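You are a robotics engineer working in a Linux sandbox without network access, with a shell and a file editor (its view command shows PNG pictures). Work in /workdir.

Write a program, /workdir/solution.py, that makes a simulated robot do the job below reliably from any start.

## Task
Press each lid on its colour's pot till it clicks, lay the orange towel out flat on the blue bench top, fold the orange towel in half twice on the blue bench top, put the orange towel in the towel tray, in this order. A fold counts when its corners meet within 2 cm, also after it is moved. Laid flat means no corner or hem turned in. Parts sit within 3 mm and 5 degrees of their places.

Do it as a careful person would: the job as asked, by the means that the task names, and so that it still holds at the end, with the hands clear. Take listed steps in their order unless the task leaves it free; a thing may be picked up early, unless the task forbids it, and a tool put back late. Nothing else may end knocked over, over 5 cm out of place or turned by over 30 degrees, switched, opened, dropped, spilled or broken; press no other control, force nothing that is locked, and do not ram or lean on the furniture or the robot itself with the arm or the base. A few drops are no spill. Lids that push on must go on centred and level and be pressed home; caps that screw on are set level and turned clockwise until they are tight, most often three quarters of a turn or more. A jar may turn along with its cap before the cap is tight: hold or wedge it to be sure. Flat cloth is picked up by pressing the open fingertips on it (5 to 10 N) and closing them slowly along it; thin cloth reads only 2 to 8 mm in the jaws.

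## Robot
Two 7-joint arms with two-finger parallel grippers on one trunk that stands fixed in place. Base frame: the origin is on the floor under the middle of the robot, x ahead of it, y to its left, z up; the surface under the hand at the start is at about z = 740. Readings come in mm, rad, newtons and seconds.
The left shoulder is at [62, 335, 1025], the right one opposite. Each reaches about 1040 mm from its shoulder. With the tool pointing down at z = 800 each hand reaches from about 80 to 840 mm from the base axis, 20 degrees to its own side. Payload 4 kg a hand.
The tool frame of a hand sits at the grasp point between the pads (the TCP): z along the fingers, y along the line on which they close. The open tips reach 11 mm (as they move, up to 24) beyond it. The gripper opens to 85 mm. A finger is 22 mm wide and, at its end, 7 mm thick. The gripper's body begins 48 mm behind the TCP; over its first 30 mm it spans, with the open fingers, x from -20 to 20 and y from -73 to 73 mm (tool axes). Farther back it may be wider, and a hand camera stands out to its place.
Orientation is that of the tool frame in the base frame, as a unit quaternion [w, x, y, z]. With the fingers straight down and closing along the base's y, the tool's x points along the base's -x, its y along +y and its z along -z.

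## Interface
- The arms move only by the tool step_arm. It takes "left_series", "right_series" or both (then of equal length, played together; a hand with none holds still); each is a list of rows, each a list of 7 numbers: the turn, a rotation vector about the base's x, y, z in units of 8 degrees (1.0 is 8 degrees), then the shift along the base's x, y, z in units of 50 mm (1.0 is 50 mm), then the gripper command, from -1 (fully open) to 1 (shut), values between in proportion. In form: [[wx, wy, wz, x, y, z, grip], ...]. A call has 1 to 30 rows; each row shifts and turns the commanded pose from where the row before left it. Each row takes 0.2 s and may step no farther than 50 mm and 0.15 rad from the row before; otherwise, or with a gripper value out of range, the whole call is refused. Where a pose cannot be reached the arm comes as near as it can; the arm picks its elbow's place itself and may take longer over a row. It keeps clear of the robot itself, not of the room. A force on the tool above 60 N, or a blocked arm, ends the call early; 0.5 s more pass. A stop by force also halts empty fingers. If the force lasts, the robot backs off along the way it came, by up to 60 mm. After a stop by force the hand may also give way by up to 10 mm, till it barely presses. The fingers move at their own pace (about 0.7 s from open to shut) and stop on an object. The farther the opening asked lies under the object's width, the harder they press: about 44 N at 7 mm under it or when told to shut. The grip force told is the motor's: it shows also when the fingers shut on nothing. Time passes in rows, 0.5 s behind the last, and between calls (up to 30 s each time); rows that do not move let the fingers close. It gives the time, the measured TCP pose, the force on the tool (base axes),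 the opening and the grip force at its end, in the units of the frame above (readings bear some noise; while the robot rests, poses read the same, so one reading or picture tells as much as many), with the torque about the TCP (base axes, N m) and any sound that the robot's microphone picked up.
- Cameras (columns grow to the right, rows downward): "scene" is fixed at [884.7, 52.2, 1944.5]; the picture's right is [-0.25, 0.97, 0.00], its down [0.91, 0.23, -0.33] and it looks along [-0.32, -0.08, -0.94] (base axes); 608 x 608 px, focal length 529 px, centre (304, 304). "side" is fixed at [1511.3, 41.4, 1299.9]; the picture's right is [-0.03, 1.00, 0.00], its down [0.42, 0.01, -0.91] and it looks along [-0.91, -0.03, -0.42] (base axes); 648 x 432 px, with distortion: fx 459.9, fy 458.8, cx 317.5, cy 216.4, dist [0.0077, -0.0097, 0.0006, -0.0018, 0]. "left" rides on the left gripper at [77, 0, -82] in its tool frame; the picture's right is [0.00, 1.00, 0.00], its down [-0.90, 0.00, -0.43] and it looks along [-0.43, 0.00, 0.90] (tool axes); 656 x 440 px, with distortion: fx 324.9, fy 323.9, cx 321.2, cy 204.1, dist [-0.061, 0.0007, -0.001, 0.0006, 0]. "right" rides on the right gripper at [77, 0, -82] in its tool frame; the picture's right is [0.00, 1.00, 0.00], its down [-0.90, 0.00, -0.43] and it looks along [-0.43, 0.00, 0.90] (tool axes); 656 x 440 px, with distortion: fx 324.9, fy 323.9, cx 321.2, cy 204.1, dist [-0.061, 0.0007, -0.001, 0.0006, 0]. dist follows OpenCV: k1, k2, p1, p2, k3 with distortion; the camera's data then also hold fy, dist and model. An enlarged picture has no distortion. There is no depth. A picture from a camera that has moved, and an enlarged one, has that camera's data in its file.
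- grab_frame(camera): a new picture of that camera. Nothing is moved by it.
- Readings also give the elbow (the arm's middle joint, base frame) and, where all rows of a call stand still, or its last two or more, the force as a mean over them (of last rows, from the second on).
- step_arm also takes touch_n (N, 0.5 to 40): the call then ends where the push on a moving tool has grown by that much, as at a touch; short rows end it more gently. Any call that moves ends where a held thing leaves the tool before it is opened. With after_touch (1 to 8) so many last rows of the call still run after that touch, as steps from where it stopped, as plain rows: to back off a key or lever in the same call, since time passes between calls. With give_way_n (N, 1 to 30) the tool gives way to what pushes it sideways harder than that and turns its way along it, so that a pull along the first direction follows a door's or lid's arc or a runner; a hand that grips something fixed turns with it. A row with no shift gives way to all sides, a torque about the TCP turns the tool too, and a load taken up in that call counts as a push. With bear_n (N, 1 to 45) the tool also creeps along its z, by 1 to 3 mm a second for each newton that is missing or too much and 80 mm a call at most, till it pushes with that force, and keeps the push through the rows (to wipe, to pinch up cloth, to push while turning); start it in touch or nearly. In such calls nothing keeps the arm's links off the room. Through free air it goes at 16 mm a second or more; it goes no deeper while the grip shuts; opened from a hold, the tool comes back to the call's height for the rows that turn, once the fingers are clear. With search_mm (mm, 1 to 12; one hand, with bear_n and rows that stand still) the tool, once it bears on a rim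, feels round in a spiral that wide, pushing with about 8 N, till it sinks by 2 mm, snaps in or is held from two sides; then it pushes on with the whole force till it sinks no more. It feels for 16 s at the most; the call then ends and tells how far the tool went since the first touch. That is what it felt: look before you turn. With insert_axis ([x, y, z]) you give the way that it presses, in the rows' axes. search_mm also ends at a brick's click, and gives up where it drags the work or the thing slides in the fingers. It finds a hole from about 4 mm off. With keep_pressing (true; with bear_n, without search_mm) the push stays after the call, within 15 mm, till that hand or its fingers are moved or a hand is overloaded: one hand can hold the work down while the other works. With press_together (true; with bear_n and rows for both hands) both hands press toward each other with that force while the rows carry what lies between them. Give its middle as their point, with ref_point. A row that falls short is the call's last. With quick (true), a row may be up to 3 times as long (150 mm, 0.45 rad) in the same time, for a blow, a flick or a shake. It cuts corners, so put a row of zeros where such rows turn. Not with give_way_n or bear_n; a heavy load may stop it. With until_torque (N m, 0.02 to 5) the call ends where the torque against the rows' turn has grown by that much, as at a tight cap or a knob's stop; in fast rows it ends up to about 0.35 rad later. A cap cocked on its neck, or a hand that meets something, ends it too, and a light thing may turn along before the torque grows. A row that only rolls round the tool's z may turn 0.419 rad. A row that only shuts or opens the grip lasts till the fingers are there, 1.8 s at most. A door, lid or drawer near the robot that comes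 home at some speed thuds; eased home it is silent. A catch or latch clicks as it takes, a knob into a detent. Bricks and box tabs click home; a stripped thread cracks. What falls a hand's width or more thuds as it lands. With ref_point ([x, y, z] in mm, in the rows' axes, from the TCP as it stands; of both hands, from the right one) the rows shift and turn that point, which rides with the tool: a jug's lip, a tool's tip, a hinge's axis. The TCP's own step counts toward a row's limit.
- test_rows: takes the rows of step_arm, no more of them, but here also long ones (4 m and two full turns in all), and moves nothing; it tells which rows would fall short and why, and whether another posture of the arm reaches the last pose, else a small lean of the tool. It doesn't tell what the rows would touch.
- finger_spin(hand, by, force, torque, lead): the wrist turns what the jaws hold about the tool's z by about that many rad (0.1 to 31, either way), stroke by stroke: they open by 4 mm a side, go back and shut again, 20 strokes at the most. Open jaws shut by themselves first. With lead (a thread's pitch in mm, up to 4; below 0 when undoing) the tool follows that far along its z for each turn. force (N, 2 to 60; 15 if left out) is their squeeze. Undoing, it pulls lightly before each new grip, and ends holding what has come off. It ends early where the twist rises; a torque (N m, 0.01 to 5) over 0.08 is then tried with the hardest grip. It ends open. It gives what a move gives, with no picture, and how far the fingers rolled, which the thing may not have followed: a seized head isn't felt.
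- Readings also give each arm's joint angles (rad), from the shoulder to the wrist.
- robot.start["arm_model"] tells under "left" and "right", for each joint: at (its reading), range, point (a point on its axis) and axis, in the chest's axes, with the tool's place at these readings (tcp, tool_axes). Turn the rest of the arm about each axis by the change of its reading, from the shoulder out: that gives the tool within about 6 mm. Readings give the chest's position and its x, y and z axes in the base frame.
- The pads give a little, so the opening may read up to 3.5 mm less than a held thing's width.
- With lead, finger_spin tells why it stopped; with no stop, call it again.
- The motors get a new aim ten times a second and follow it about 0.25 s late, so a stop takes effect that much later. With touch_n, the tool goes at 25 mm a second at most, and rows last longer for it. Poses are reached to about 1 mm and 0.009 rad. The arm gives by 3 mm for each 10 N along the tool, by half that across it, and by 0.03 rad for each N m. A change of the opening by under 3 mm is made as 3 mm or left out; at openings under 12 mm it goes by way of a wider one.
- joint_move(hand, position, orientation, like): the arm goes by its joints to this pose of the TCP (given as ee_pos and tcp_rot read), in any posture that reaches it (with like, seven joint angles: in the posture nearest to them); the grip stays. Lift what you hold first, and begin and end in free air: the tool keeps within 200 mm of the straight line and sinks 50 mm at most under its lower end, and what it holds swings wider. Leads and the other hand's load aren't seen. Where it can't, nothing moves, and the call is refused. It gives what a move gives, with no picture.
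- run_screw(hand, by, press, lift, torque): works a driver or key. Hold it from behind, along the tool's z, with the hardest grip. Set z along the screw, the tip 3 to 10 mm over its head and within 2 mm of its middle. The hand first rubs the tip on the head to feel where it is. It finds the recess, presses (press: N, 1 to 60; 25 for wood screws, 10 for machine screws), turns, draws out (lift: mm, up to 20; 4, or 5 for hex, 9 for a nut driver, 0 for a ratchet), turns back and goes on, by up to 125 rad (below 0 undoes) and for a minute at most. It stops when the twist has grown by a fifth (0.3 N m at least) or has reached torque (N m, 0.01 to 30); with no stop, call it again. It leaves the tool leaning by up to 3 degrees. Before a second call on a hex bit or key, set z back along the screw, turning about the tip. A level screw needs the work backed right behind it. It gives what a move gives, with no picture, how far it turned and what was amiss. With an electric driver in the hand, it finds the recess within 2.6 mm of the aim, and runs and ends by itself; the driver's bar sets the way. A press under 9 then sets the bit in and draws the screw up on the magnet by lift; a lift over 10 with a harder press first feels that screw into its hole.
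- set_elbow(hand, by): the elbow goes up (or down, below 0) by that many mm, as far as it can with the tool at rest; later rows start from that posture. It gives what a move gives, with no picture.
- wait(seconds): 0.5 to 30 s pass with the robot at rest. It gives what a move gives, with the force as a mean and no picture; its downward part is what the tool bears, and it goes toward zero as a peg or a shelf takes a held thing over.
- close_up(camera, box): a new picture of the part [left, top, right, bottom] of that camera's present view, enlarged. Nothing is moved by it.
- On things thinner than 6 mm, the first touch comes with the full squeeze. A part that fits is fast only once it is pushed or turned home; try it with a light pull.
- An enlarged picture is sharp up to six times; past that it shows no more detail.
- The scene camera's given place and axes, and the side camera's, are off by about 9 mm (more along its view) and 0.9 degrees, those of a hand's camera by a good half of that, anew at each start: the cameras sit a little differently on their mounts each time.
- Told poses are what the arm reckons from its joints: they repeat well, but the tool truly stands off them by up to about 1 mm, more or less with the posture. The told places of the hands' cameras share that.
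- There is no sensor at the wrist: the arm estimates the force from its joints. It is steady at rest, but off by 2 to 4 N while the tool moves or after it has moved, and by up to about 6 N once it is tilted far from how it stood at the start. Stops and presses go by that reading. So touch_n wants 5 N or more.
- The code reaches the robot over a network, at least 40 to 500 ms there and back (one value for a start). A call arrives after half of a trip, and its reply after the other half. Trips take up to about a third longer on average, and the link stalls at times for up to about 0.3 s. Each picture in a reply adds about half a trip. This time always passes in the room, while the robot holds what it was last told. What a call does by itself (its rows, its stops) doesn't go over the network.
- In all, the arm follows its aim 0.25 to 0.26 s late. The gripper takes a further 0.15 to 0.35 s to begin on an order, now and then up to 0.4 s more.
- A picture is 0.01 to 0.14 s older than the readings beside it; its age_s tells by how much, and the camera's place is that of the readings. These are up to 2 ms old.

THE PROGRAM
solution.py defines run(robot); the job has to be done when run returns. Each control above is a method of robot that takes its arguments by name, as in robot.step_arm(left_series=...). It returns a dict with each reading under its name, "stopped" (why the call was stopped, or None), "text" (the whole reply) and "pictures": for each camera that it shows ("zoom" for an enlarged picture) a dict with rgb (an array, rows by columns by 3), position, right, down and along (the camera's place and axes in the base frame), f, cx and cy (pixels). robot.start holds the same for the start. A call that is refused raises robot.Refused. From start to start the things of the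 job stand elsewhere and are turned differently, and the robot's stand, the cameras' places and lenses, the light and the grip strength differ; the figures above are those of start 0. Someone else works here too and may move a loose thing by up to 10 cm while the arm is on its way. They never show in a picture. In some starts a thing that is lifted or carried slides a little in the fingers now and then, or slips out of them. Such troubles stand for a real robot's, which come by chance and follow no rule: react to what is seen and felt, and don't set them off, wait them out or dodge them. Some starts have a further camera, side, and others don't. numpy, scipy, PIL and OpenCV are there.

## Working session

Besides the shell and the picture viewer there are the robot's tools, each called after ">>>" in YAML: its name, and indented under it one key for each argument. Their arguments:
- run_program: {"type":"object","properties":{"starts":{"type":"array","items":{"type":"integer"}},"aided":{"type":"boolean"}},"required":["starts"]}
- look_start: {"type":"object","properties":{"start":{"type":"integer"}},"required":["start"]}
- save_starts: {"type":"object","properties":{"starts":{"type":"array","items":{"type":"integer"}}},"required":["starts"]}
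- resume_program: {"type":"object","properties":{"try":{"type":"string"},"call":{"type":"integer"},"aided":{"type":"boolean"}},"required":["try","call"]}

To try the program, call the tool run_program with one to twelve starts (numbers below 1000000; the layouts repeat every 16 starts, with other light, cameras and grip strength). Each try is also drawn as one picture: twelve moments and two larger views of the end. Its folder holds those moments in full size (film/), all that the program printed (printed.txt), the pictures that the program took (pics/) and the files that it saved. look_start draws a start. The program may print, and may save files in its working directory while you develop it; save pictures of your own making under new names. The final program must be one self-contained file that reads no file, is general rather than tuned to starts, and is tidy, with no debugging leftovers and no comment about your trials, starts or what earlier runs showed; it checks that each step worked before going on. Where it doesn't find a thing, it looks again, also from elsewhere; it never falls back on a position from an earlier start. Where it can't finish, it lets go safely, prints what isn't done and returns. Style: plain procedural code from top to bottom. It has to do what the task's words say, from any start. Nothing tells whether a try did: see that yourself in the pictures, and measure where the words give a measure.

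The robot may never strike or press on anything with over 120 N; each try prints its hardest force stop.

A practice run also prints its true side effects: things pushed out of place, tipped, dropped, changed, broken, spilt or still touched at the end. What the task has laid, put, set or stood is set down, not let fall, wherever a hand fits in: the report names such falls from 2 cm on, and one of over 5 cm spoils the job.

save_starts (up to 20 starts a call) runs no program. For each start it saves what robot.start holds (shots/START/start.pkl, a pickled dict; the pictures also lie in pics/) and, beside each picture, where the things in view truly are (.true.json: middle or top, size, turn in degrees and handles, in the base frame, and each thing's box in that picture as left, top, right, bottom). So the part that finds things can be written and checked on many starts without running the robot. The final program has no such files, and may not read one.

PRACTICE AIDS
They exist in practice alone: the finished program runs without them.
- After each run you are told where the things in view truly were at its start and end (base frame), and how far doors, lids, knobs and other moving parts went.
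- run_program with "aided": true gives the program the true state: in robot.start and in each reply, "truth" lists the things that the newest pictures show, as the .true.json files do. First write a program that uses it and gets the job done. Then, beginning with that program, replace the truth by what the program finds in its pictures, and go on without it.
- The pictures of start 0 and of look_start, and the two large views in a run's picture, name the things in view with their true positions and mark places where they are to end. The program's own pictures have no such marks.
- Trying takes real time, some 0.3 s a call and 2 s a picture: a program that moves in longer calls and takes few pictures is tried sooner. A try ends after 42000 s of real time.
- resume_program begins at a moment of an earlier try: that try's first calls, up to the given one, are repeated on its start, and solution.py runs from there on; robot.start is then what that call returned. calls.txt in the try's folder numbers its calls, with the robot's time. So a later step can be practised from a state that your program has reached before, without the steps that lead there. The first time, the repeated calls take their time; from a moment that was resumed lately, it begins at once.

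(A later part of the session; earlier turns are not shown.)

```bash
cd /workdir; cat src/70_fold.py
```

```text
# ---------------------------------------------------------------- folding it and putting it away

FOLDED_ONCE = np.array([TOWEL_WIDTH, TOWEL_LENGTH / 2])
FOLDED_TWICE = np.array([TOWEL_LENGTH / 2, TOWEL_WIDTH / 2])
GRIP_MARGIN = 20.0                   # between a hold on a crease and the towel's edge
CREASE_SHIFT = 1.7                   # the lower layer loses twice this to the first crease
EDGE_DEPTH = 40.0                    # how far in from its side the folded towel is held
TOWEL_TIME = 2500.0                  # seconds after which no fresh attempt at the towel is begun

# Ways to leave a hold, as steps outward, upward and in the opening: tipping its ridge over, or letting it sink.
TIPPING = ((5, 0, 10), (10, 1, 20), (15, 2, 30), (22, 5, 30), (29, 9, 30), (34, 16, 30), (36, 32, 30), (36, 60, 30))
SINKING = ((4, 0, 10), (9, 0, 20), (14, 0, 30), (19, 0, 40), (19, 4, 40), (19, 12, 40), (19, 24, 40), (19, 40, 40))

# The way of the holds in the second fold, to the left and in height, with a look between its stretches.
FOLD_PATH = (((-148, 264), (-24, 238), (20, 216), (62, 172)), ((94, 134), (92, 126), (56, 82)), ((26, 42), (-11, 9)))
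SWERVE = (np.array([42.0, -20.0]), 12.0)   # how the stiff first crease shifts and turns the half that is laid down

# The way of the hold into the tray: its place along and across the tray, its height, and how the towel then lies turned.
TRAY_PATH = ((-76, -90, 62, 50), (-68, -30, 44, 42), (-45, 35, 34, 30), (10, 59, 30, 10), (66, 60, 28, -4), (78, 60, 13, -6))


def neatly_folded(shape, sizes, slack=0):
    """Whether the layers lie on each other so well that they cover hardly more than one of them does."""
    excess = shape["sizes"] - sizes
    return max(-excess.min() - 20, excess.max() - 5, *(shape["ends"] - 15), *(shape["gaps"] - 14), 4 * shape["stray"] - 16) < slack


def corners_meet(plan):
    """Whether the four corners of the twice folded towel lie within 2 cm of each other.

    Where they do not, they make steps in its outline, or one layer sticks out and widens the hems' end.
    """
    shape = shape_of(plan)
    points = plan["outline"] @ np.column_stack([shape["along"], left_of(shape["along"])])
    end = points[points[:, 0] < points[:, 0].min() + 50]
    stack = end[end[:, 1] < end[:, 1].min() + 60]
    steps = length(stack[np.argmin(stack @ [5, 1])] - stack[np.argmin(stack @ [1, 5])])
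    note('meet', round(steps, 1), round(np.ptp(end[:, 1]), 1))  #dev
    return neatly_folded(shape, FOLDED_TWICE, 18) and steps < 23.5 and np.ptp(end[:, 1]) < FOLDED_TWICE[1] + 9.5


def leave_holds(ways):
    """Lets go with each hand by its steps, in its outward direction."""
    tracks = [[leant_out(hand, shifted(aim[hand], [*(way * outward), rise], opening)) for way, rise, opening in steps]
              for hand, (outward, steps) in ways.items()]
    move(*[dict(zip(ways, poses)) for poses in zip(*tracks)])
    report('released')  #dev


def take_middle(plan, shape):
    """Pinches the flat towel at both ends of its middle line; tells whether it has them.

    The stripe near that line serves as a mark, which each hand finds again from close by.
    """
    along, line = shape["along"], left_of(shape["along"])
    ends = {hand: shape["centre"] - CREASE_SHIFT * along + SIDE[hand] * line * (TOWEL_WIDTH / 2 - GRIP_MARGIN)
            for hand in HANDS}
    to_stripe = np.mean([on_stripe(plan, end, along) - end for end in ends.values()], axis=0)

    def grips():
        return {hand: (end, -along, -SIDE[hand] * line) for hand, end in ends.items()}

    hover(pressing_poses(grips(), PINCH_OPENING))
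    seen = {hand: plan_of(snap(hand)) for hand in HANDS}
    if not all(undisturbed(plan, close_plan) for close_plan in seen.values()):
        return False
    note('middle', np.round(to_stripe, 1), [np.round(on_stripe(seen[hand], end + to_stripe, along) - to_stripe - end, 1) for hand, end in ends.items()])  #dev
    ends = {hand: on_stripe(seen[hand], end + to_stripe, along) - to_stripe for hand, end in ends.items()}
    return pinch(grips(), 8)


def fold_across(plan):
    """Folds the flat towel hem to hem, with the crease away from the robot; gives its plan."""
    for _ in range(3):
        shape = shape_of(plan)
        if not lies_flat(shape):
            break
        if take_middle(plan, shape):
            toward_left_arm = np.clip(-20 - state["middle"], 0, max(0, state["half width"] - 167))
            crease, span = strip_place(max(232, 560 - state["near"]), toward_left_arm), held_line()[1]
            path = laying_path(crease, heading(0), TOWEL_LENGTH / 2 - 8)
            hoist(path[0][0], path[0][1] + 18, span, 90)
            carry(both_holding(*path[0], span), {"rows": 3}, step=20)
            carry(*[both_holding(*station, span) for station in path[1:]], step=18)
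            leave_holds(dict.fromkeys(HANDS, (heading(0), TIPPING)))
            return overview(430, crease - [100, 0])
        plan = overview()
    raise Lost


def sweep_poses(hand, edge, inward, depth, yaw, pile):
    """Poses that keep a fingertip `depth` in from an edge, on cloth `pile` high, while the other sweeps in on the bench.

    The hand leans along the edge only where its reach demands it, as the lowest layer slips under a slanting fingertip.
    """
    along, widest = left_of(inward), min(depth + 16, OPEN)
    for slant in sorted(range(-40, 41, 2), key=abs):
        poses = []
        for width in np.linspace(widest, 0, round(widest / 4) + 1):
            tilt = min(6, np.degrees(np.arctan(pile / (width + 7))))
            at = tips_pose(edge + (depth - width / 2) * inward, 0, yaw, width, slant * along + tilt * inward)
            poses.append(shifted(at, [0, 0, 11 * (np.sin(np.radians(abs(slant))) - np.sin(np.radians(length(at[3:5])))) - 2]))
        if all(within_reach(hand, at) for at in (shifted(poses[0], [0, 0, 45]), shifted(poses[-1], [0, 0, EASING]))):
            return poses
    raise Lost


def holds_all_layers(hand, inward, thickest):
    """Whether the hand squeezes its cloth flat and has left no layer lying on the bench outside its fingers."""
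    outside_fingers = patch(fingertips(hand)[:2], unit(tool_axes(aim[hand])[:2, 0]), range(-2, 13, 2), -inward, range(18, 27, 2))
    seen = share(plan_of(snap(hand)), "orange", outside_fingers)
    note('layers', hand, thickness(hand), round(seen, 2))  #dev
    return has_cloth(hand) and thickness(hand) < thickest and seen < 0.3


def take_edges(plan, edges, line, thickest):
    """Takes all layers of the towel at an edge with each hand and lifts them a little; tells whether it has them.

    Loose layers do not follow a pinch from above, so one fingertip pins them and the other sweeps them up against it.
    """
    empty = list(edges)
    for count in range(3):
        hover({hand: sweep_poses(hand, *edges[hand])[0] for hand in empty})
        seen = {hand: plan_of(snap(hand), BENCH + 3) for hand in empty}
        if plan and not count and not all(undisturbed(plan, close_plan) for close_plan in seen.values()):
            return False
        if "right" in edges and not count:
            note('edge was', np.round(edges['right'][0], 1))  #dev
            edges["right"] = (edge_near(seen["right"], *edges["right"][:2], 20), *edges["right"][1:])
            note('edge is', np.round(edges['right'][0], 1))  #dev
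        tracks = {hand: sweep_poses(hand, *edges[hand]) for hand in empty}
        touch_down({hand: tracks[hand][0] for hand in empty}, 12)
        report('down')  #dev
        rows = max(len(tracks[hand]) for hand in empty)
        move({"rows": 4}, *[{hand: shifted(tracks[hand][max(0, len(tracks[hand]) - left)], [0, 0, aim[hand][2] - tracks[hand][0][2]])
                             for hand in empty} for left in range(rows - 1, 0, -1)], bear_n=10)
        report('shut')  #dev
        ease_up({hand: (edges[hand][0], None, -SIDE[hand] * line) for hand in empty}, thickest)
        move({hand: leant_out(hand, shifted(aim[hand], [0, 0, BENCH + 32 - fingertips(hand)[2]])) for hand in edges}, step=10)
        report('eased')  #dev
        empty = [hand for hand in edges if not holds_all_layers(hand, edges[hand][1], thickest + 0.7 + count)]
        if not empty:
            return True
        move({hand: shifted(aim[hand], [0, 0, -24]) for hand in edges}, step=10)
        for hand in empty if count < 2 else edges:
            leave_holds({hand: (-edges[hand][1], SINKING)})
            move({hand: press_ridge(hand, -edges[hand][1])}, step=20)
    return False


def press_ridge(hand, outward):
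    """Presses down what is left of a hold on an edge, from where the hand has left it; gives a pose to rise to."""
    above = shifted(aim[hand], 14 * outward)
    low = shifted(above, [0, 0, BENCH + 1 - fingertips(hand)[2]])
    move({hand: shifted(aim[hand], [*(8 * outward), -16])}, {hand: shifted(low, [0, 0, 5]), "step": 6}, {hand: low}, {"rows": 2}, step=20)
    note('press', reading(hand, 'ft_force'), fingertips(hand))  #dev
    report('pressed')  #dev
    return above


def turned(vector, angle):
    return vector[0] * heading(angle) + vector[1] * heading(angle + 90)


def side_holds(holds, corner, angle, way, height):
    """Poses that hold the towel's side `way` to the left of where it would lie with its corner at that place and angle."""
    places = {hand: corner + turned(hold + [0, way], angle) for hand, hold in holds.items()}
    return kept_apart(places, lambda hand, lean: holding(hand, places[hand], height, -SIDE[hand] * heading(angle), lean))


def free_corner(expected, angle):
    """Place and angle of the hems' corner of the lower half, as the right hand sees it past the cloth that it holds."""
    plan = plan_of(snap("right"))
    start, line, scatter = fit_line(np.array([edge_near(plan, expected + way * heading(angle), heading(angle + 90), 70)
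                                              for way in (40, 60, 80, 100)]))
    on_side = start + (expected - start) @ line * line
    corner = edge_near(plan, on_side + 20 * left_of(line), line, 40) - 20 * left_of(line)
    note('corner', np.round(corner), round(angle_of(line), 1), round(scatter, 1))  #dev
    return (corner, angle_of(line)) if scatter < 3 and line @ heading(angle) > 0.94 else (expected, angle)


def lay_doubled(holds, start, start_angle):
    """Lays the hanging towel's lower half down to the left, then comes back and puts the held corners on the free ones."""
    corner, angle = np.array([start[0], state["middle"] - 17]), 0
    way = FOLD_PATH[0][0][0]
    carry(*[side_holds(holds, start + part * (corner + [0, way] - start), (1 - part) * start_angle, 0, 40 + part * 242)
            for part in np.linspace(0.2, 1, 5)], {"rows": 3}, step=30)
    report('hanging')  #dev
    for index, stations in enumerate(FOLD_PATH):
        if index == 1:
            corner, angle = corner + SWERVE[0], SWERVE[1]
        if index:
            corner, angle = free_corner(corner, angle)
        carry(*[side_holds(holds, corner, angle, *station) for station in stations], step=16)
        report('station')  #dev
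    leave_holds({"right": (heading(angle - 90), SINKING)})
    above = press_ridge("right", heading(angle - 90))
    leave_holds({"left": (heading(angle), TIPPING)})
    move({"right": above}, step=20)
    report('after press')  #dev
    return corner + turned(FOLDED_TWICE / 2, angle)


def fold_again(plan):
    """Folds the doubled towel side to side, with the crease to the left; gives its plan."""
    for count in range(4):
        shape = shape_of(plan)
        if not neatly_folded(shape, FOLDED_ONCE, 20 if count else 5):
            break
        angle = wrap(angle_of(shape["along"]) + 90, 180)
        line, across = heading(angle), heading(angle + 90)
        hem, crease = (nearest(shape["corners"], shape["centre"] + way * line - 110 * across, 200) for way in (-100, 100))
        edges = {"right": (hem + 14 * line, across, EDGE_DEPTH, angle + 180, 2),
                 "left": (crease + (GRIP_MARGIN + 6) * across, heading(angle + 188), 22, angle + 98, 2)}
        if take_edges(None if count else plan, edges, line, 5.4):
            hem = edges["right"][0] - 14 * line
            holds = {hand: turned(fingertips(hand)[:2] - hem, -angle) for hand in HANDS}
            plan = overview(400, lay_doubled(holds, hem, angle))
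            note('STAGE fold2')  #dev
            if corners_meet(plan) and hem_heights(shape_of(plan)).max() < 15.5:
                return plan
            break
        plan = overview(430, shape["centre"])
    raise Lost


def draw_into_tray(angle):
    """Draws the held towel, which lies at that angle, over the bench and the tray's rim; hanging, its layers would part."""
    centre, along, _ = state["tray"]
    tray_angle = angle_of(along)
    start = np.array([*turned(fingertips("left")[:2] - centre, -tray_angle), 30, angle - tray_angle])
    at_wall = np.array([min(-72, start[0] / 2 - 33), -165, 58, 50])
    carry(*[{"left": holding("left", centre + turned(place, tray_angle), height, -heading(tray_angle + turn))}
            for *place, height, turn in ((2 * start + at_wall) / 3, at_wall, *TRAY_PATH)], step=14)
    report('laid')  #dev
    leave_holds({"left": (along, SINKING)})


def put_in_tray(plan):
    """Takes the folded towel into the tray by the corner where its creases meet, and checks that it lies there as neatly."""
    find_tray([state["tray"][0]] + tray_spots())
    for count in range(4):
        shape = shape_of(plan)
        along, angle = shape["along"], angle_of(shape["along"])
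        edge = nearest(shape["corners"], shape["centre"] + turned(FOLDED_TWICE / 2, angle), 200) - 27 * left_of(along)
        if take_edges(None if count else plan, {"left": (edge, -along, 32, angle + 90, 4)}, along, 12):
            draw_into_tray(angle)
            plan = overview(400, state["tray"][0], BENCH + 6)
            if corners_meet(plan) and max(outside("tray", point) for point in plan["outline"]) < 3:
                return
            break
        plan = overview(400, shape["centre"])
        if not corners_meet(plan):
            break
    raise Lost


def see_to_towel():
    """Spreads, folds and puts away the towel, beginning again wherever a step has gone wrong."""
    find_free_strip()
    state["deadline"] = state["reply"]["time"] + TOWEL_TIME
    stacked = False
    while state["reply"]["time"] < state["deadline"]:
        plan = spread_towel(stacked)
        note('STAGE flat')  #dev
        try:
            plan = fold_across(plan)
            note('STAGE fold1')  #dev
            plan = fold_again(plan)
            put_in_tray(plan)
            note('STAGE tray')  #dev
            return
        except Lost:
            note('LOST', __import__('traceback').format_exc().split('File')[-2:])  #dev
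            put_down()
            stacked = True
    raise Trouble("the towel did not come out neatly folded")
```

```bash
cd /workdir; cat src/50_handling.py; cat src/60_spread.py
```

```text
# ---------------------------------------------------------------- handling the towel
#
# A grip is a place, the direction along which the fingers close there, and the direction in which the cloth is to
# lead off toward the other hand. Cloth buckles best along its weave, so the fingers close along an edge if one shows.

PINCH_OPENING = 40.0
EASING = 14.0        # how far a new pinch is lifted before its thickness is read
FIRM_GRIP = 17.0     # newtons
HEM_INSET, SIDE_INSET = 28.0, 18.0   # how far in from the hem and from the side a corner is pinched


class Lost(Exception):
    """The towel is not held, or does not lie, as it should."""


def thickness(hand):
    return float(reading(hand, "gripper_width"))


def has_cloth(hand):
    return aim[hand][6] == 0 and thickness(hand) >= 0.8


def fingertips(hand):
    return aim[hand][:3] + tool_axes(aim[hand])[:, 2] * tip_reach(aim[hand][6])


def tips_pose(place, height, yaw, opening, lean):
    """The pose that has its fingertips over a place, their lowest edge that high above the bench."""
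    at = pose(place, BENCH + height + 11 * np.sin(np.radians(length(lean))), yaw, opening, lean)
    return shifted(at, -tool_axes(at)[:, 2] * tip_reach(opening))


def level_pose(hand, place, height, yaw, opening, lean=(0, 0)):
    """A pose with both fingertips equally high, as near that yaw and lean as the reach allows."""
    outward = bearing(hand, place)
    askew = wrap(yaw - outward, 180)
    for swivel in range(0, 91, 10):
        eased = np.sign(askew) * min(swivel, abs(askew))
        way = heading(outward + askew - eased)
        for tilt in sorted(range(-24, 25 + swivel // 3, 2), key=lambda tilt: abs(tilt - way @ lean)):
            at = tips_pose(place, height, yaw - eased, opening, tilt * way)
            if within_reach(hand, at) and within_reach(hand, shifted(at, [0, 0, 45])):
                return at
    raise Lost


def holding(hand, place, height, lead, lean=(0, 0)):
    """The pose that holds the pinched cloth over a place, leading off from the fingers along `lead`."""
    outward = bearing(hand, place)
    yaw = outward + 180 + np.clip(wrap(angle_of(lead) - state["twist"][hand] - outward - 180), -140, 140)
    for tilt in sorted(range(-30, 82, 2), key=abs):
        at = tips_pose(place, height, yaw, 0, lean + tilt * heading(outward))
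        if within_reach(hand, at):
            break
    return at


def kept_apart(places, pose_for):
    """Poses over a place for each hand, leant apart as far as wrists and cameras need; a far hand leans least."""
    for lean in range(0, 32, 2):
        toward = {hand: unit(places.get(OTHER[hand], place) - place) for hand, place in places.items()}
        poses = {hand: pose_for(hand, lean * min(1, 1 + way[0]) * way) for hand, way in toward.items()}
        wrists = [at[:3] - HAND_LENGTH * tool_axes(at)[:, 2] for at in poses.values()]
        cameras = [at[:3] + tool_axes(at) @ CAMERA_PLACE for at in poses.values()]
        if len(poses) == 1 or (length(wrists[0] - wrists[1]) > 240 and length(cameras[0] - cameras[1]) > 110):
            break
    return poses


def both_holding(middle, height, span, line=90.0):
    """Both hands either side of a place, `line` pointing from the right one to the left one."""
    places = {hand: middle + SIDE[hand] * heading(line) * span / 2 for hand in HANDS}
    return kept_apart(places, lambda hand, lean: holding(hand, places[hand], height, -SIDE[hand] * heading(line), lean))


def pinch_yaw(hand, place, closing, lead):
    """Of the two yaws that close the fingers along a direction, the one that leaves the wrist room to turn."""
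    wanted = angle_of(lead) + 180 + 45 * SIDE[hand]
    middle = bearing(hand, place) + 180
    turn = wrap(wanted + wrap(angle_of(closing) + 90 - wanted, 180) - middle)
    return middle + (turn if abs(turn) <= 118 else wrap(turn + 180))


def pressing_poses(grips, opening):
    """The poses that put the fingertips on the bench at these grips."""
    def pressing(hand, lean):
        return level_pose(hand, grips[hand][0], -2, pinch_yaw(hand, *grips[hand]), opening, lean)

    return kept_apart({hand: grip[0] for hand, grip in grips.items()}, pressing)


def hover(poses):
    for hand, at in sorted(poses.items()):
        arrived = travel(hand, shifted(at, [0, 0, 45]), height=at[2] + 90 * (length(aim[hand][:2] - at[:2]) > 30))
        if not arrived or length(reading(hand, "ft_force")) > 12:
            raise Lost


def touch_down(poses, pile):
    """Brings the hovering fingertips down on cloth that is at most `pile` high."""
    move({hand: shifted(at, [0, 0, pile + 6]) for hand, at in poses.items()}, step=20)
    move(poses, step=5, touch_n=6)


def finger_rows(hands, opening, pace, drift=None):
    """Legs that open or shut the fingers by `pace` a row, their tips level; each hand shifts by its drift meanwhile."""
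    before = max(aim[hand][6] for hand in hands)
    legs = []
    for part in np.linspace(0, 1, round(abs(opening - before) / pace) + 1)[1:]:
        width = before + part * (opening - before)
        sink = tip_reach(before) - tip_reach(width)
        # Rows that also shift a little do not wait for the fingers, which then move evenly.
        legs.append({hand: shifted(aim[hand], sink * tool_axes(aim[hand])[:, 2]
                                   + part * (drift or {}).get(hand, np.array([0.5, 0, 0])), width) for hand in hands})
    return legs


def work_fingers(hands, opening, force, drift=None):
    """Opens or shuts the fingers slowly while they press on the cloth."""
    move({"rows": 2}, *finger_rows(hands, opening, 5, drift), bear_n=force)


def tighten(hands, thickest):
    """Jaws that have come to rest on cloth without squeezing it flat do so once they are slackened and shut again."""
    for _ in range(3):
        slack = [hand for hand in hands
                 if thickness(hand) > (1 if reading(hand, "grasp_force") < FIRM_GRIP else thickest)]
        if slack:
            note('slack', [(hand, thickness(hand), float(reading(hand, 'grasp_force'))) for hand in slack])  #dev
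            move(*[{"rows": rows, **{hand: shifted(aim[hand], [0, 0, rise], part * (thickness(hand) + 3)) for hand in slack}}
                   for rise, part, rows in ((-8, 0, 2), (-9, 1, 2), (-8, 0, 4), (0, 0, 2))])


def ease_up(grips, thickest=OPEN):
    """Lifts new holds a little: the fingers only shut fully, and show what they have, once they are off the bench."""
    halfway, lifted = ({hand: shifted(aim[hand], [0, 0, part * EASING]) for hand in grips} for part in (0.5, 1))
    move(halfway, {"rows": 1}, lifted, {"rows": 1}, step=EASING / 4)
    tighten(grips, thickest)
    for hand, (place, closing, lead) in grips.items():
        state["twist"][hand] = angle_of(lead) - aim[hand][5]
        note('pinched', hand, np.round(place), 'w', thickness(hand), 'g', reading(hand, 'grasp_force'), 'lean', round(length(aim[hand][3:5])), 'twist', round(wrap(state['twist'][hand])))  #dev


def ease_down(hands):
    move({hand: shifted(aim[hand], [0, 0, -EASING]) for hand in hands}, step=EASING / 4)


def withdraw(hands):
    move({hand: shifted(aim[hand], -50 * tool_axes(aim[hand])[:, 2]) for hand in hands}, step=17)


def let_go(hands, opening=50.0):
    set_opening(hands, opening)
    withdraw(hands)


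def pinch(grips, pile):
    """Presses the open fingertips on the cloth and closes them along it; tells whether each hand holds a fold."""
    poses = pressing_poses(grips, PINCH_OPENING)
    hover(poses)
    touch_down(poses, pile)
    empty = list(grips)
    for last in (False, True):
        work_fingers(empty, 0, 9)
        ease_up({hand: grips[hand] for hand in empty})
        empty = [hand for hand in grips if thickness(hand) <= 1]
        if not empty:
            return True
        ease_down(grips if last else empty)
        work_fingers(grips if last else empty, PINCH_OPENING, 6)
    withdraw(grips)
    return False


def smooth_out(strokes, pile):
    """Sets two fingertips down at a place and spreads them: one holds the cloth, the other wipes it outward."""
    grips = {hand: (place + 6 * outward, outward, -outward) for hand, (place, outward) in strokes.items()}
    poses = pressing_poses(grips, 12)
    closing = {hand: heading(at[5] + 90) for hand, at in poses.items()}
    outward = {hand: way * np.sign(way @ strokes[hand][1]) for hand, way in closing.items()}
    hover(poses)
    touch_down({hand: shifted(at, [0, 0, 0, *(2 * outward[hand])]) for hand, at in poses.items()}, pile)
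    work_fingers(strokes, 70, 7, {hand: np.append(29 * way, 0) for hand, way in outward.items()})
    withdraw(strokes)
    report('smoothed')  #dev


def fingers_fit(place, closing):
    reach = PINCH_OPENING / 2 + 14
    return all(room_at(point) > 3 for point in patch(place, closing, (-reach, 0, reach), left_of(closing), (-13, 13)))


def corner_grip(corner, deep=False):
    """A grip at a point of the outline where the fingers have room, or None."""
    tip, hem, side, inward = (corner[part] for part in ("tip", "hem", "side", "inward"))
    grips = [(tip + depth * inward, heading(angle_of(inward) + turn), inward)
             for depth in (32, 44, 56) for turn in (0, 30, -30, 60, -60)]
    if corner["woven"] and deep:
        grips.insert(0, (tip + 60 * inward, side, inward))
    elif corner["woven"]:
        grips[:0] = [(tip + (SIDE_INSET + more) * hem + (HEM_INSET + further) * side, side, hem)
                     for more, further in ((0, 0), (12, 0), (0, 12))]
    return next((grip for grip in grips if fingers_fit(*grip[:2])), None)


def take_corner(hand, corner, deep=False):
    """Looks closely at a point of the outline and pinches it up; gives it as seen then, or None."""
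    expected = corner["tip"]
    for _ in range(2):
        grip = corner_grip(corner, deep)
        if grip is None:
            return None
        turn = wrap(pinch_yaw(hand, *grip) - bearing(hand, grip[0]) - 180)
        plan = plan_of(look(hand, corner["tip"] + 10 * corner["inward"], BENCH, 250, np.clip(turn, -90, 90)))
        close = [seen for seen in corners_of(plan) if length(seen["tip"] - expected) < 45]
        note('examine', hand, np.round(corner['tip']), [(np.round(c['tip']), c['flaws']) for c in close])  #dev
        if close and close[0]["flaw"] < max(1, corner["flaw"]):
            corner = close[0]
        elif close:
            corner = dict(corner, tip=nearest([seen["tip"] for seen in close], expected, 45))
        grip = corner_grip(corner, deep)
        if grip is None or not share(plan, "cloth", grip[0]):
            return None
        if pinch({hand: grip}, 14.0 if corner["flaw"] < 1 else 30.0):
            return corner
    return None


def carry(*legs, step=40.0):
    """Moves hands that hold the towel, and makes sure that they still do."""
    arrived = move(*legs, step=step)
    if not arrived or not all(has_cloth(hand) for hand in HANDS if any(hand in leg for leg in legs)):
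        raise Lost


def held_line():
    """Middle, span and direction of the line from the right hand's fingertips to the left one's."""
    left, right = fingertips("left")[:2], fingertips("right")[:2]
    return (left + right) / 2, length(left - right), angle_of(left - right)


def hoist(to, height, span, line):
    """Lifts the towel with both hands till it hangs free, then takes it over a place."""
    middle, _, start = held_line()
    turn = wrap(line - start)
    carry({hand: leant_out(hand, shifted(aim[hand], [0, 0, 20])) for hand in HANDS}, step=10)
    carry(*[both_holding(middle + part ** 2 * (to - middle), 20 + min(1, 1.6 * part) * (height - 20), span,
                         start + part * turn) for part in np.linspace(0, 1, 9)[1:]], step=32)


def tauten(middle, height, most):
    """Draws the hands apart till the cloth between them pulls; gives a span that keeps it nearly taut."""
    taut = not move(both_holding(middle, height, most), step=2.5, touch_n=8)
    span = held_line()[1] - 7 * taut
    note('taut', taut, round(span), reading('left', 'ft_force'), reading('right', 'ft_force'))  #dev
    return span


def laying_path(end, direction, hanging, last_height=5.0):
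    """Places and heights for a hold that lets hanging cloth touch down trailing, and lays it out up to `end`."""
    stations = [(1.25 * hanging + 70, hanging + 7), (hanging + 10, hanging - 18), (hanging - 40, hanging - 38),
                (40, 28), (0, last_height)]
    return [(end - way * direction, height) for way, height in stations]


def put_down():
    """Lowers whatever the hands still hold onto the free strip of bench and lets go of it."""
    holders = [hand for hand in HANDS if has_cloth(hand)]
    if len(holders) == 2:
        move(both_holding(strip_place(330), 330, min(held_line()[1], 240)))
    for hand in HANDS:
        if hand not in holders[:1] and length(aim[hand][:3] - rest_pose(hand)[:3]) > 30:
            let_go([hand])
            park(hand)
    for hand in holders[:1]:
        lead = (0, -SIDE[hand])
        move({hand: leant_out(hand, shifted(aim[hand], [0, 0, max(0.0, 930 - aim[hand][2])]))},
             {hand: holding(hand, strip_place(400), 420, lead)}, {hand: holding(hand, strip_place(130), 20, lead), "step": 30})
        let_go([hand])


# ---------------------------------------------------------------- laying it out flat

HEM_SPAN = TOWEL_WIDTH - 2 * SIDE_INSET   # between two holds on the corners of a hem
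HEM_DROP = TOWEL_LENGTH - HEM_INSET - 8   # how far the towel hangs down from them
CLEAN = 0.8                               # the most flaw that a corner may have to be trusted as one of the towel's own


def hand_for(corner):
    """The hand that, holding this corner, has the hem hanging on the robot's side of its fingers."""
    return "left" if left_of(corner["hem"]) @ corner["side"] > 0 else "right"


def can_pinch(hand, corner):
    try:
        pressing_poses({hand: corner_grip(corner)}, PINCH_OPENING)
    except Lost:
        return False
    return True


def take_hold(plan, stacked, skip):
    """Pinches the towel at its best corner after `skip` of them; gives the hand, and whether that corner is clean.

    Once it has been folded, its own corners are those on the near right.
    """
    corners = [corner for corner in corners_of(plan) if corner_grip(corner)]
    if stacked:
        corners.sort(key=lambda corner: corner["tip"].sum())
    for corner in (corners[skip:] + corners[:skip])[:4]:
        fitting = hand_for(corner) if corner["woven"] else "left" if corner["inward"][1] < 0 else "right"
        hand = fitting if can_pinch(fitting, corner) else OTHER[fitting]
        park(OTHER[hand])
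        taken = take_corner(hand, corner)
        if taken:
            return hand, taken["flaw"] < CLEAN and hand_for(taken) == hand
    raise Lost


def trail_out(hand):
    """Hangs the towel from a hand and trails it out on the bench; gives the corners at its end, the best first."""
    side = SIDE[hand]
    rise = leant_out(hand, shifted(aim[hand], [0, 0, max(0.0, 930 - aim[hand][2])]))
    carry({hand: rise}, {hand: holding(hand, strip_place(210, -side * 140), 530, (0, -side))}, {"rows": 3})
    carry({hand: holding(hand, strip_place(210, side * 120), 270, (0, -side))},
          {hand: holding(hand, strip_place(210, side * 225), 150, (0, -side))}, step=30)
    expected = strip_place(210, -side * 60)
    plan = plan_of(look(OTHER[hand], expected, BENCH, 400, side * 90 - bearing(OTHER[hand], expected)))
    trailing = [corner for corner in corners_of(plan)
                if length(corner["tip"] - fingertips(hand)[:2]) > 215 and side * corner["inward"][1] > -0.2]
    note('trailing', [(np.round(c['tip']), c['flaws']) for c in trailing])  #dev
    return sorted(trailing, key=lambda corner: 40 * np.clip(corner["flaw"], 1, 2) + side * corner["tip"][1])


def leave_lying(hand):
    """Lowers a hold to the bench and lets go, without disturbing the rest of the towel."""
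    park(OTHER[hand])
    place = np.clip(fingertips(hand)[:2], strip_place(0, -160), strip_place(600, 160))
    move({hand: holding(hand, place, 15, (0, -SIDE[hand]))}, step=30)
    let_go([hand])


def lay_as_triangle(keeper):
    """Lays the towel down from two opposite ends and lets go of one; the corners between point to the robot."""
    free, side = OTHER[keeper], SIDE[keeper]
    span = np.clip(held_line()[1] - 10, 240, 320)
    carry(both_holding(strip_place(200), 280, span), both_holding(strip_place(150), 390, span))
    span = tauten(strip_place(150), 390, 390)
    carry(both_holding(strip_place(20), 330, span), {"rows": 2}, step=25)
    side_view()  #dev
    aside = next((side * way for way in range(-20, 90, 10)
                  if room_at(strip_place(360, side * (way - span / 2))) > 60), side * 90)
    carry(both_holding(strip_place(125), 215, span), both_holding(strip_place(320, aside), 72, span),
          both_holding(strip_place(360, aside), 68, span), step=26)
    carry({free: holding(free, strip_place(360, aside - side * (span / 2 - 15)), 20, (0, side)),
           keeper: holding(keeper, fingertips(keeper)[:2], 66, (0, -side), np.array([0, -side * 14]))}, step=20)
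    let_go([free])
    raise_elbow(keeper)


def take_other_end_of_hem(keeper):
    """Looks for the corner whose hem runs to the hand that holds the triangle, and pinches it with the other."""
    free, held = OTHER[keeper], fingertips(keeper)[:2]
    corners = corners_of(plan_of(look(free, held - [200, SIDE[keeper] * 150], BENCH, 380)))
    note('peaks', keeper, np.round(held), [(np.round(c['tip']), round(float(c['flaw']), 1), round(c['hem'] @ unit(held - c['tip']), 2), round(length(held - c['tip']))) for c in corners])  #dev
    for corner in corners:
        to_keeper = held - corner["tip"]
        if corner["woven"] and corner["hem"] @ unit(to_keeper) > 0.88 and 155 < length(to_keeper) < TOWEL_WIDTH + 5:
            return take_corner(free, corner) is not None
    return False


def take_hem_by_triangle(plan, stacked, skip):
    """Tries to get hold of both ends of a hem of the crumpled towel; where it cannot, it leaves cleaner corners bare."""
    keeper, trusted = take_hold(plan, stacked, skip)
    trailing = trail_out(keeper)
    if not trailing:
        put_down()
        return False
    trusted = trusted and thickness(keeper) < 3.5
    note('keeper', keeper, trusted, thickness(keeper), [round(float(c['flaw']), 1) for c in trailing])  #dev
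    if trusted or all(corner["flaw"] >= CLEAN for corner in trailing):
        if any(take_corner(OTHER[keeper], corner, deep=trusted) for corner in trailing[:2]):
            lay_as_triangle(keeper)
            if take_other_end_of_hem(keeper):
                return True
    leave_lying(keeper)
    return False


def take_bare_hem(ends):
    """Pinches both ends of a hem at once; tells whether it has them."""
    left, right = sorted(ends, key=lambda end: -end["tip"][1] - 0.15 * SIDE[hand_for(end)] * TOWEL_WIDTH / 2)
    return pinch({"left": corner_grip(left), "right": corner_grip(right)}, 24)


def lay_from_hem():
    """Lays the towel down toward the robot, till the held hem is past the bench's edge and can fall open there.

    A towel that trails bunched up would slide off, so that one is left well in on the bench.
    """
    span = np.clip(held_line()[1], 200, HEM_SPAN - 8)
    hoist(strip_place(300), HEM_DROP + 45, span, 90)
    span = tauten(strip_place(300), HEM_DROP + 45, HEM_SPAN)
    path = laying_path(strip_place(-24), heading(180), HEM_DROP)
    carry(both_holding(path[0][0], HEM_DROP + 30, span), both_holding(*path[0], span), {"rows": 2}, step=25)
    side_view()  #dev
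    carry(*[both_holding(*station, span) for station in path[1:-1]], step=24)
    inner_strip = patch(strip_place(120), heading(0), range(0, 290, 10), heading(90), range(-200, 201, 10))
    covered = share(plan_of(view_from("scene")), "cloth", inner_strip)
    note('covered', round(covered, 2))  #dev
    depth, height = (max(-50, 212 - state["near"]), 12) if covered > 0.47 else (130, 28)
    carry(both_holding(strip_place(depth), height, span), step=24)
    report('laid')  #dev
    let_go(HANDS)


def hangs_over_edge(outline):
    """Whether the towel lies open across the bench's near edge."""
    at_edge = outline[outline[:, 0] < state["near"] + 15]
    far_end = outline[outline[:, 0] > outline[:, 0].max() - 70]
    return len(at_edge) > 0 and np.ptp(at_edge[:, 1]) > 200 and np.ptp(far_end[:, 1]) > 250


def front():
    """How far in from the near edge the hands can work on a hem."""
    return max(31, 315 - state["near"])


def draw_in(plan):
    """Presses the shut fingertips on the towel's far end and slides it till all of it is on the bench."""
    shape = shape_of(plan)
    far = shape["corners"][np.argsort(shape["corners"][:, 0])[2:]]
    across = unit(far[0] - far[1]) * np.sign(far[0][1] - far[1][1])
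    start, goal = far.mean(0) + 75 * left_of(across), strip_place(front() + TOWEL_LENGTH - 75)

    def pressing(part):
        way = unit(across + part * (heading(90) - across))
        return {hand: level_pose(hand, start + part * (goal - start) + SIDE[hand] * 122 * way, -2, 180, 0) for hand in HANDS}

    hover(pressing(0))
    touch_down(pressing(0), 12)
    move({"rows": 2}, *[{hand: shifted(at, [0, 0, 2]) for hand, at in pressing(part).items()}
                        for part in np.linspace(0.1, 1, 10)], step=16, bear_n=7)
    withdraw(HANDS)


def lies_flat(shape):
    """Whether the towel shows its full size, straight edges and all four corners."""
    full_size = np.all(shape["sizes"] > [TOWEL_LENGTH - 6, TOWEL_WIDTH - 15])
    return full_size and shape["ends"].max() < 15 and shape["gaps"].max() < 9 and shape["stray"] < 3.2


def nearly_flat(shape):
    return np.all(shape["sizes"] > [TOWEL_LENGTH - 70, TOWEL_WIDTH - 14]) and shape["stray"] < 4.2


def smooth_corners(shape):
    """Wipes out the corners that are curled or turned in, and the near hem if that is folded back."""
    along, folded_back = shape["along"], TOWEL_LENGTH - shape["sizes"][0]
    for end in (-1, 1):
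        strokes = {}
        for corner, gap in zip(shape["corners"], shape["gaps"]):
            side = np.sign((corner - shape["centre"]) @ left_of(along))
            hand, outward = "left" if side > 0 else "right", unit(end * along + side * left_of(along))
            if end * (corner - shape["centre"]) @ along < 0:
                continue
            if end < 0 and folded_back > 12:
                strokes[hand] = (corner + (folded_back + 26) * along - side * 30 * left_of(along), -along)
            elif gap > 6:
                strokes[hand] = (corner - max(70, 2 * gap + 26) * outward, outward)
        note('strokes', end, list(strokes))  #dev
        if strokes:
            for hand in set(HANDS) - set(strokes):
                park(hand)
            smooth_out(strokes, 14)


def spread_towel(stacked):
    """Lays the towel out flat, choosing each move by how it lies; gives its plan.

    `stacked` tells that it may still be folded, so that what looks like a corner is several of them.
    """
    draws = wipes = hem_grasps = losses = curls = 0
    while True:
        plan = overview()
        shape = shape_of(plan)
        curled = lies_flat(shape) and curls < 2 and corner_is_curled(shape)
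        if lies_flat(shape) and not curled:
            return plan
        stacked = stacked and not nearly_flat(shape)
        hems = [hem for hem in bare_hems(plan) if all(corner_grip(end) for end in hem)]
        if curled:
            curls += 1
            hems.sort(key=lambda hem: hem[0]["tip"][0])
        try:
            if hangs_over_edge(plan["outline"]) and draws < 2 and not stacked:
                note('ACTION draw')  #dev
                draws += 1
                draw_in(plan)
            elif nearly_flat(shape) and wipes < 1 and not curled:
                note('ACTION smooth')  #dev
                wipes += 1
                smooth_corners(shape)
            elif state["reply"]["time"] > state["deadline"]:
                raise Trouble("the towel could not be laid out flat in time")
            else:
                note('ACTION', hem_grasps, [[(np.round(c['tip']), round(float(c['flaw']), 1)) for c in hem] for hem in hems])  #dev
                if hems and hem_grasps < 3 and not stacked:
                    hem_grasps += 1
                    held = take_bare_hem(hems[-1 if nearly_flat(shape) else 0])
                else:
                    hem_grasps = 0
                    held = take_hem_by_triangle(plan, stacked, losses % 3)
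                stacked, losses = False, 0
                if held:
                    lay_from_hem()
                    draws = wipes = 0
        except Lost:
            note('LOST', __import__('traceback').format_exc().split('File')[-2:])  #dev
            losses += 1
            put_down()
```

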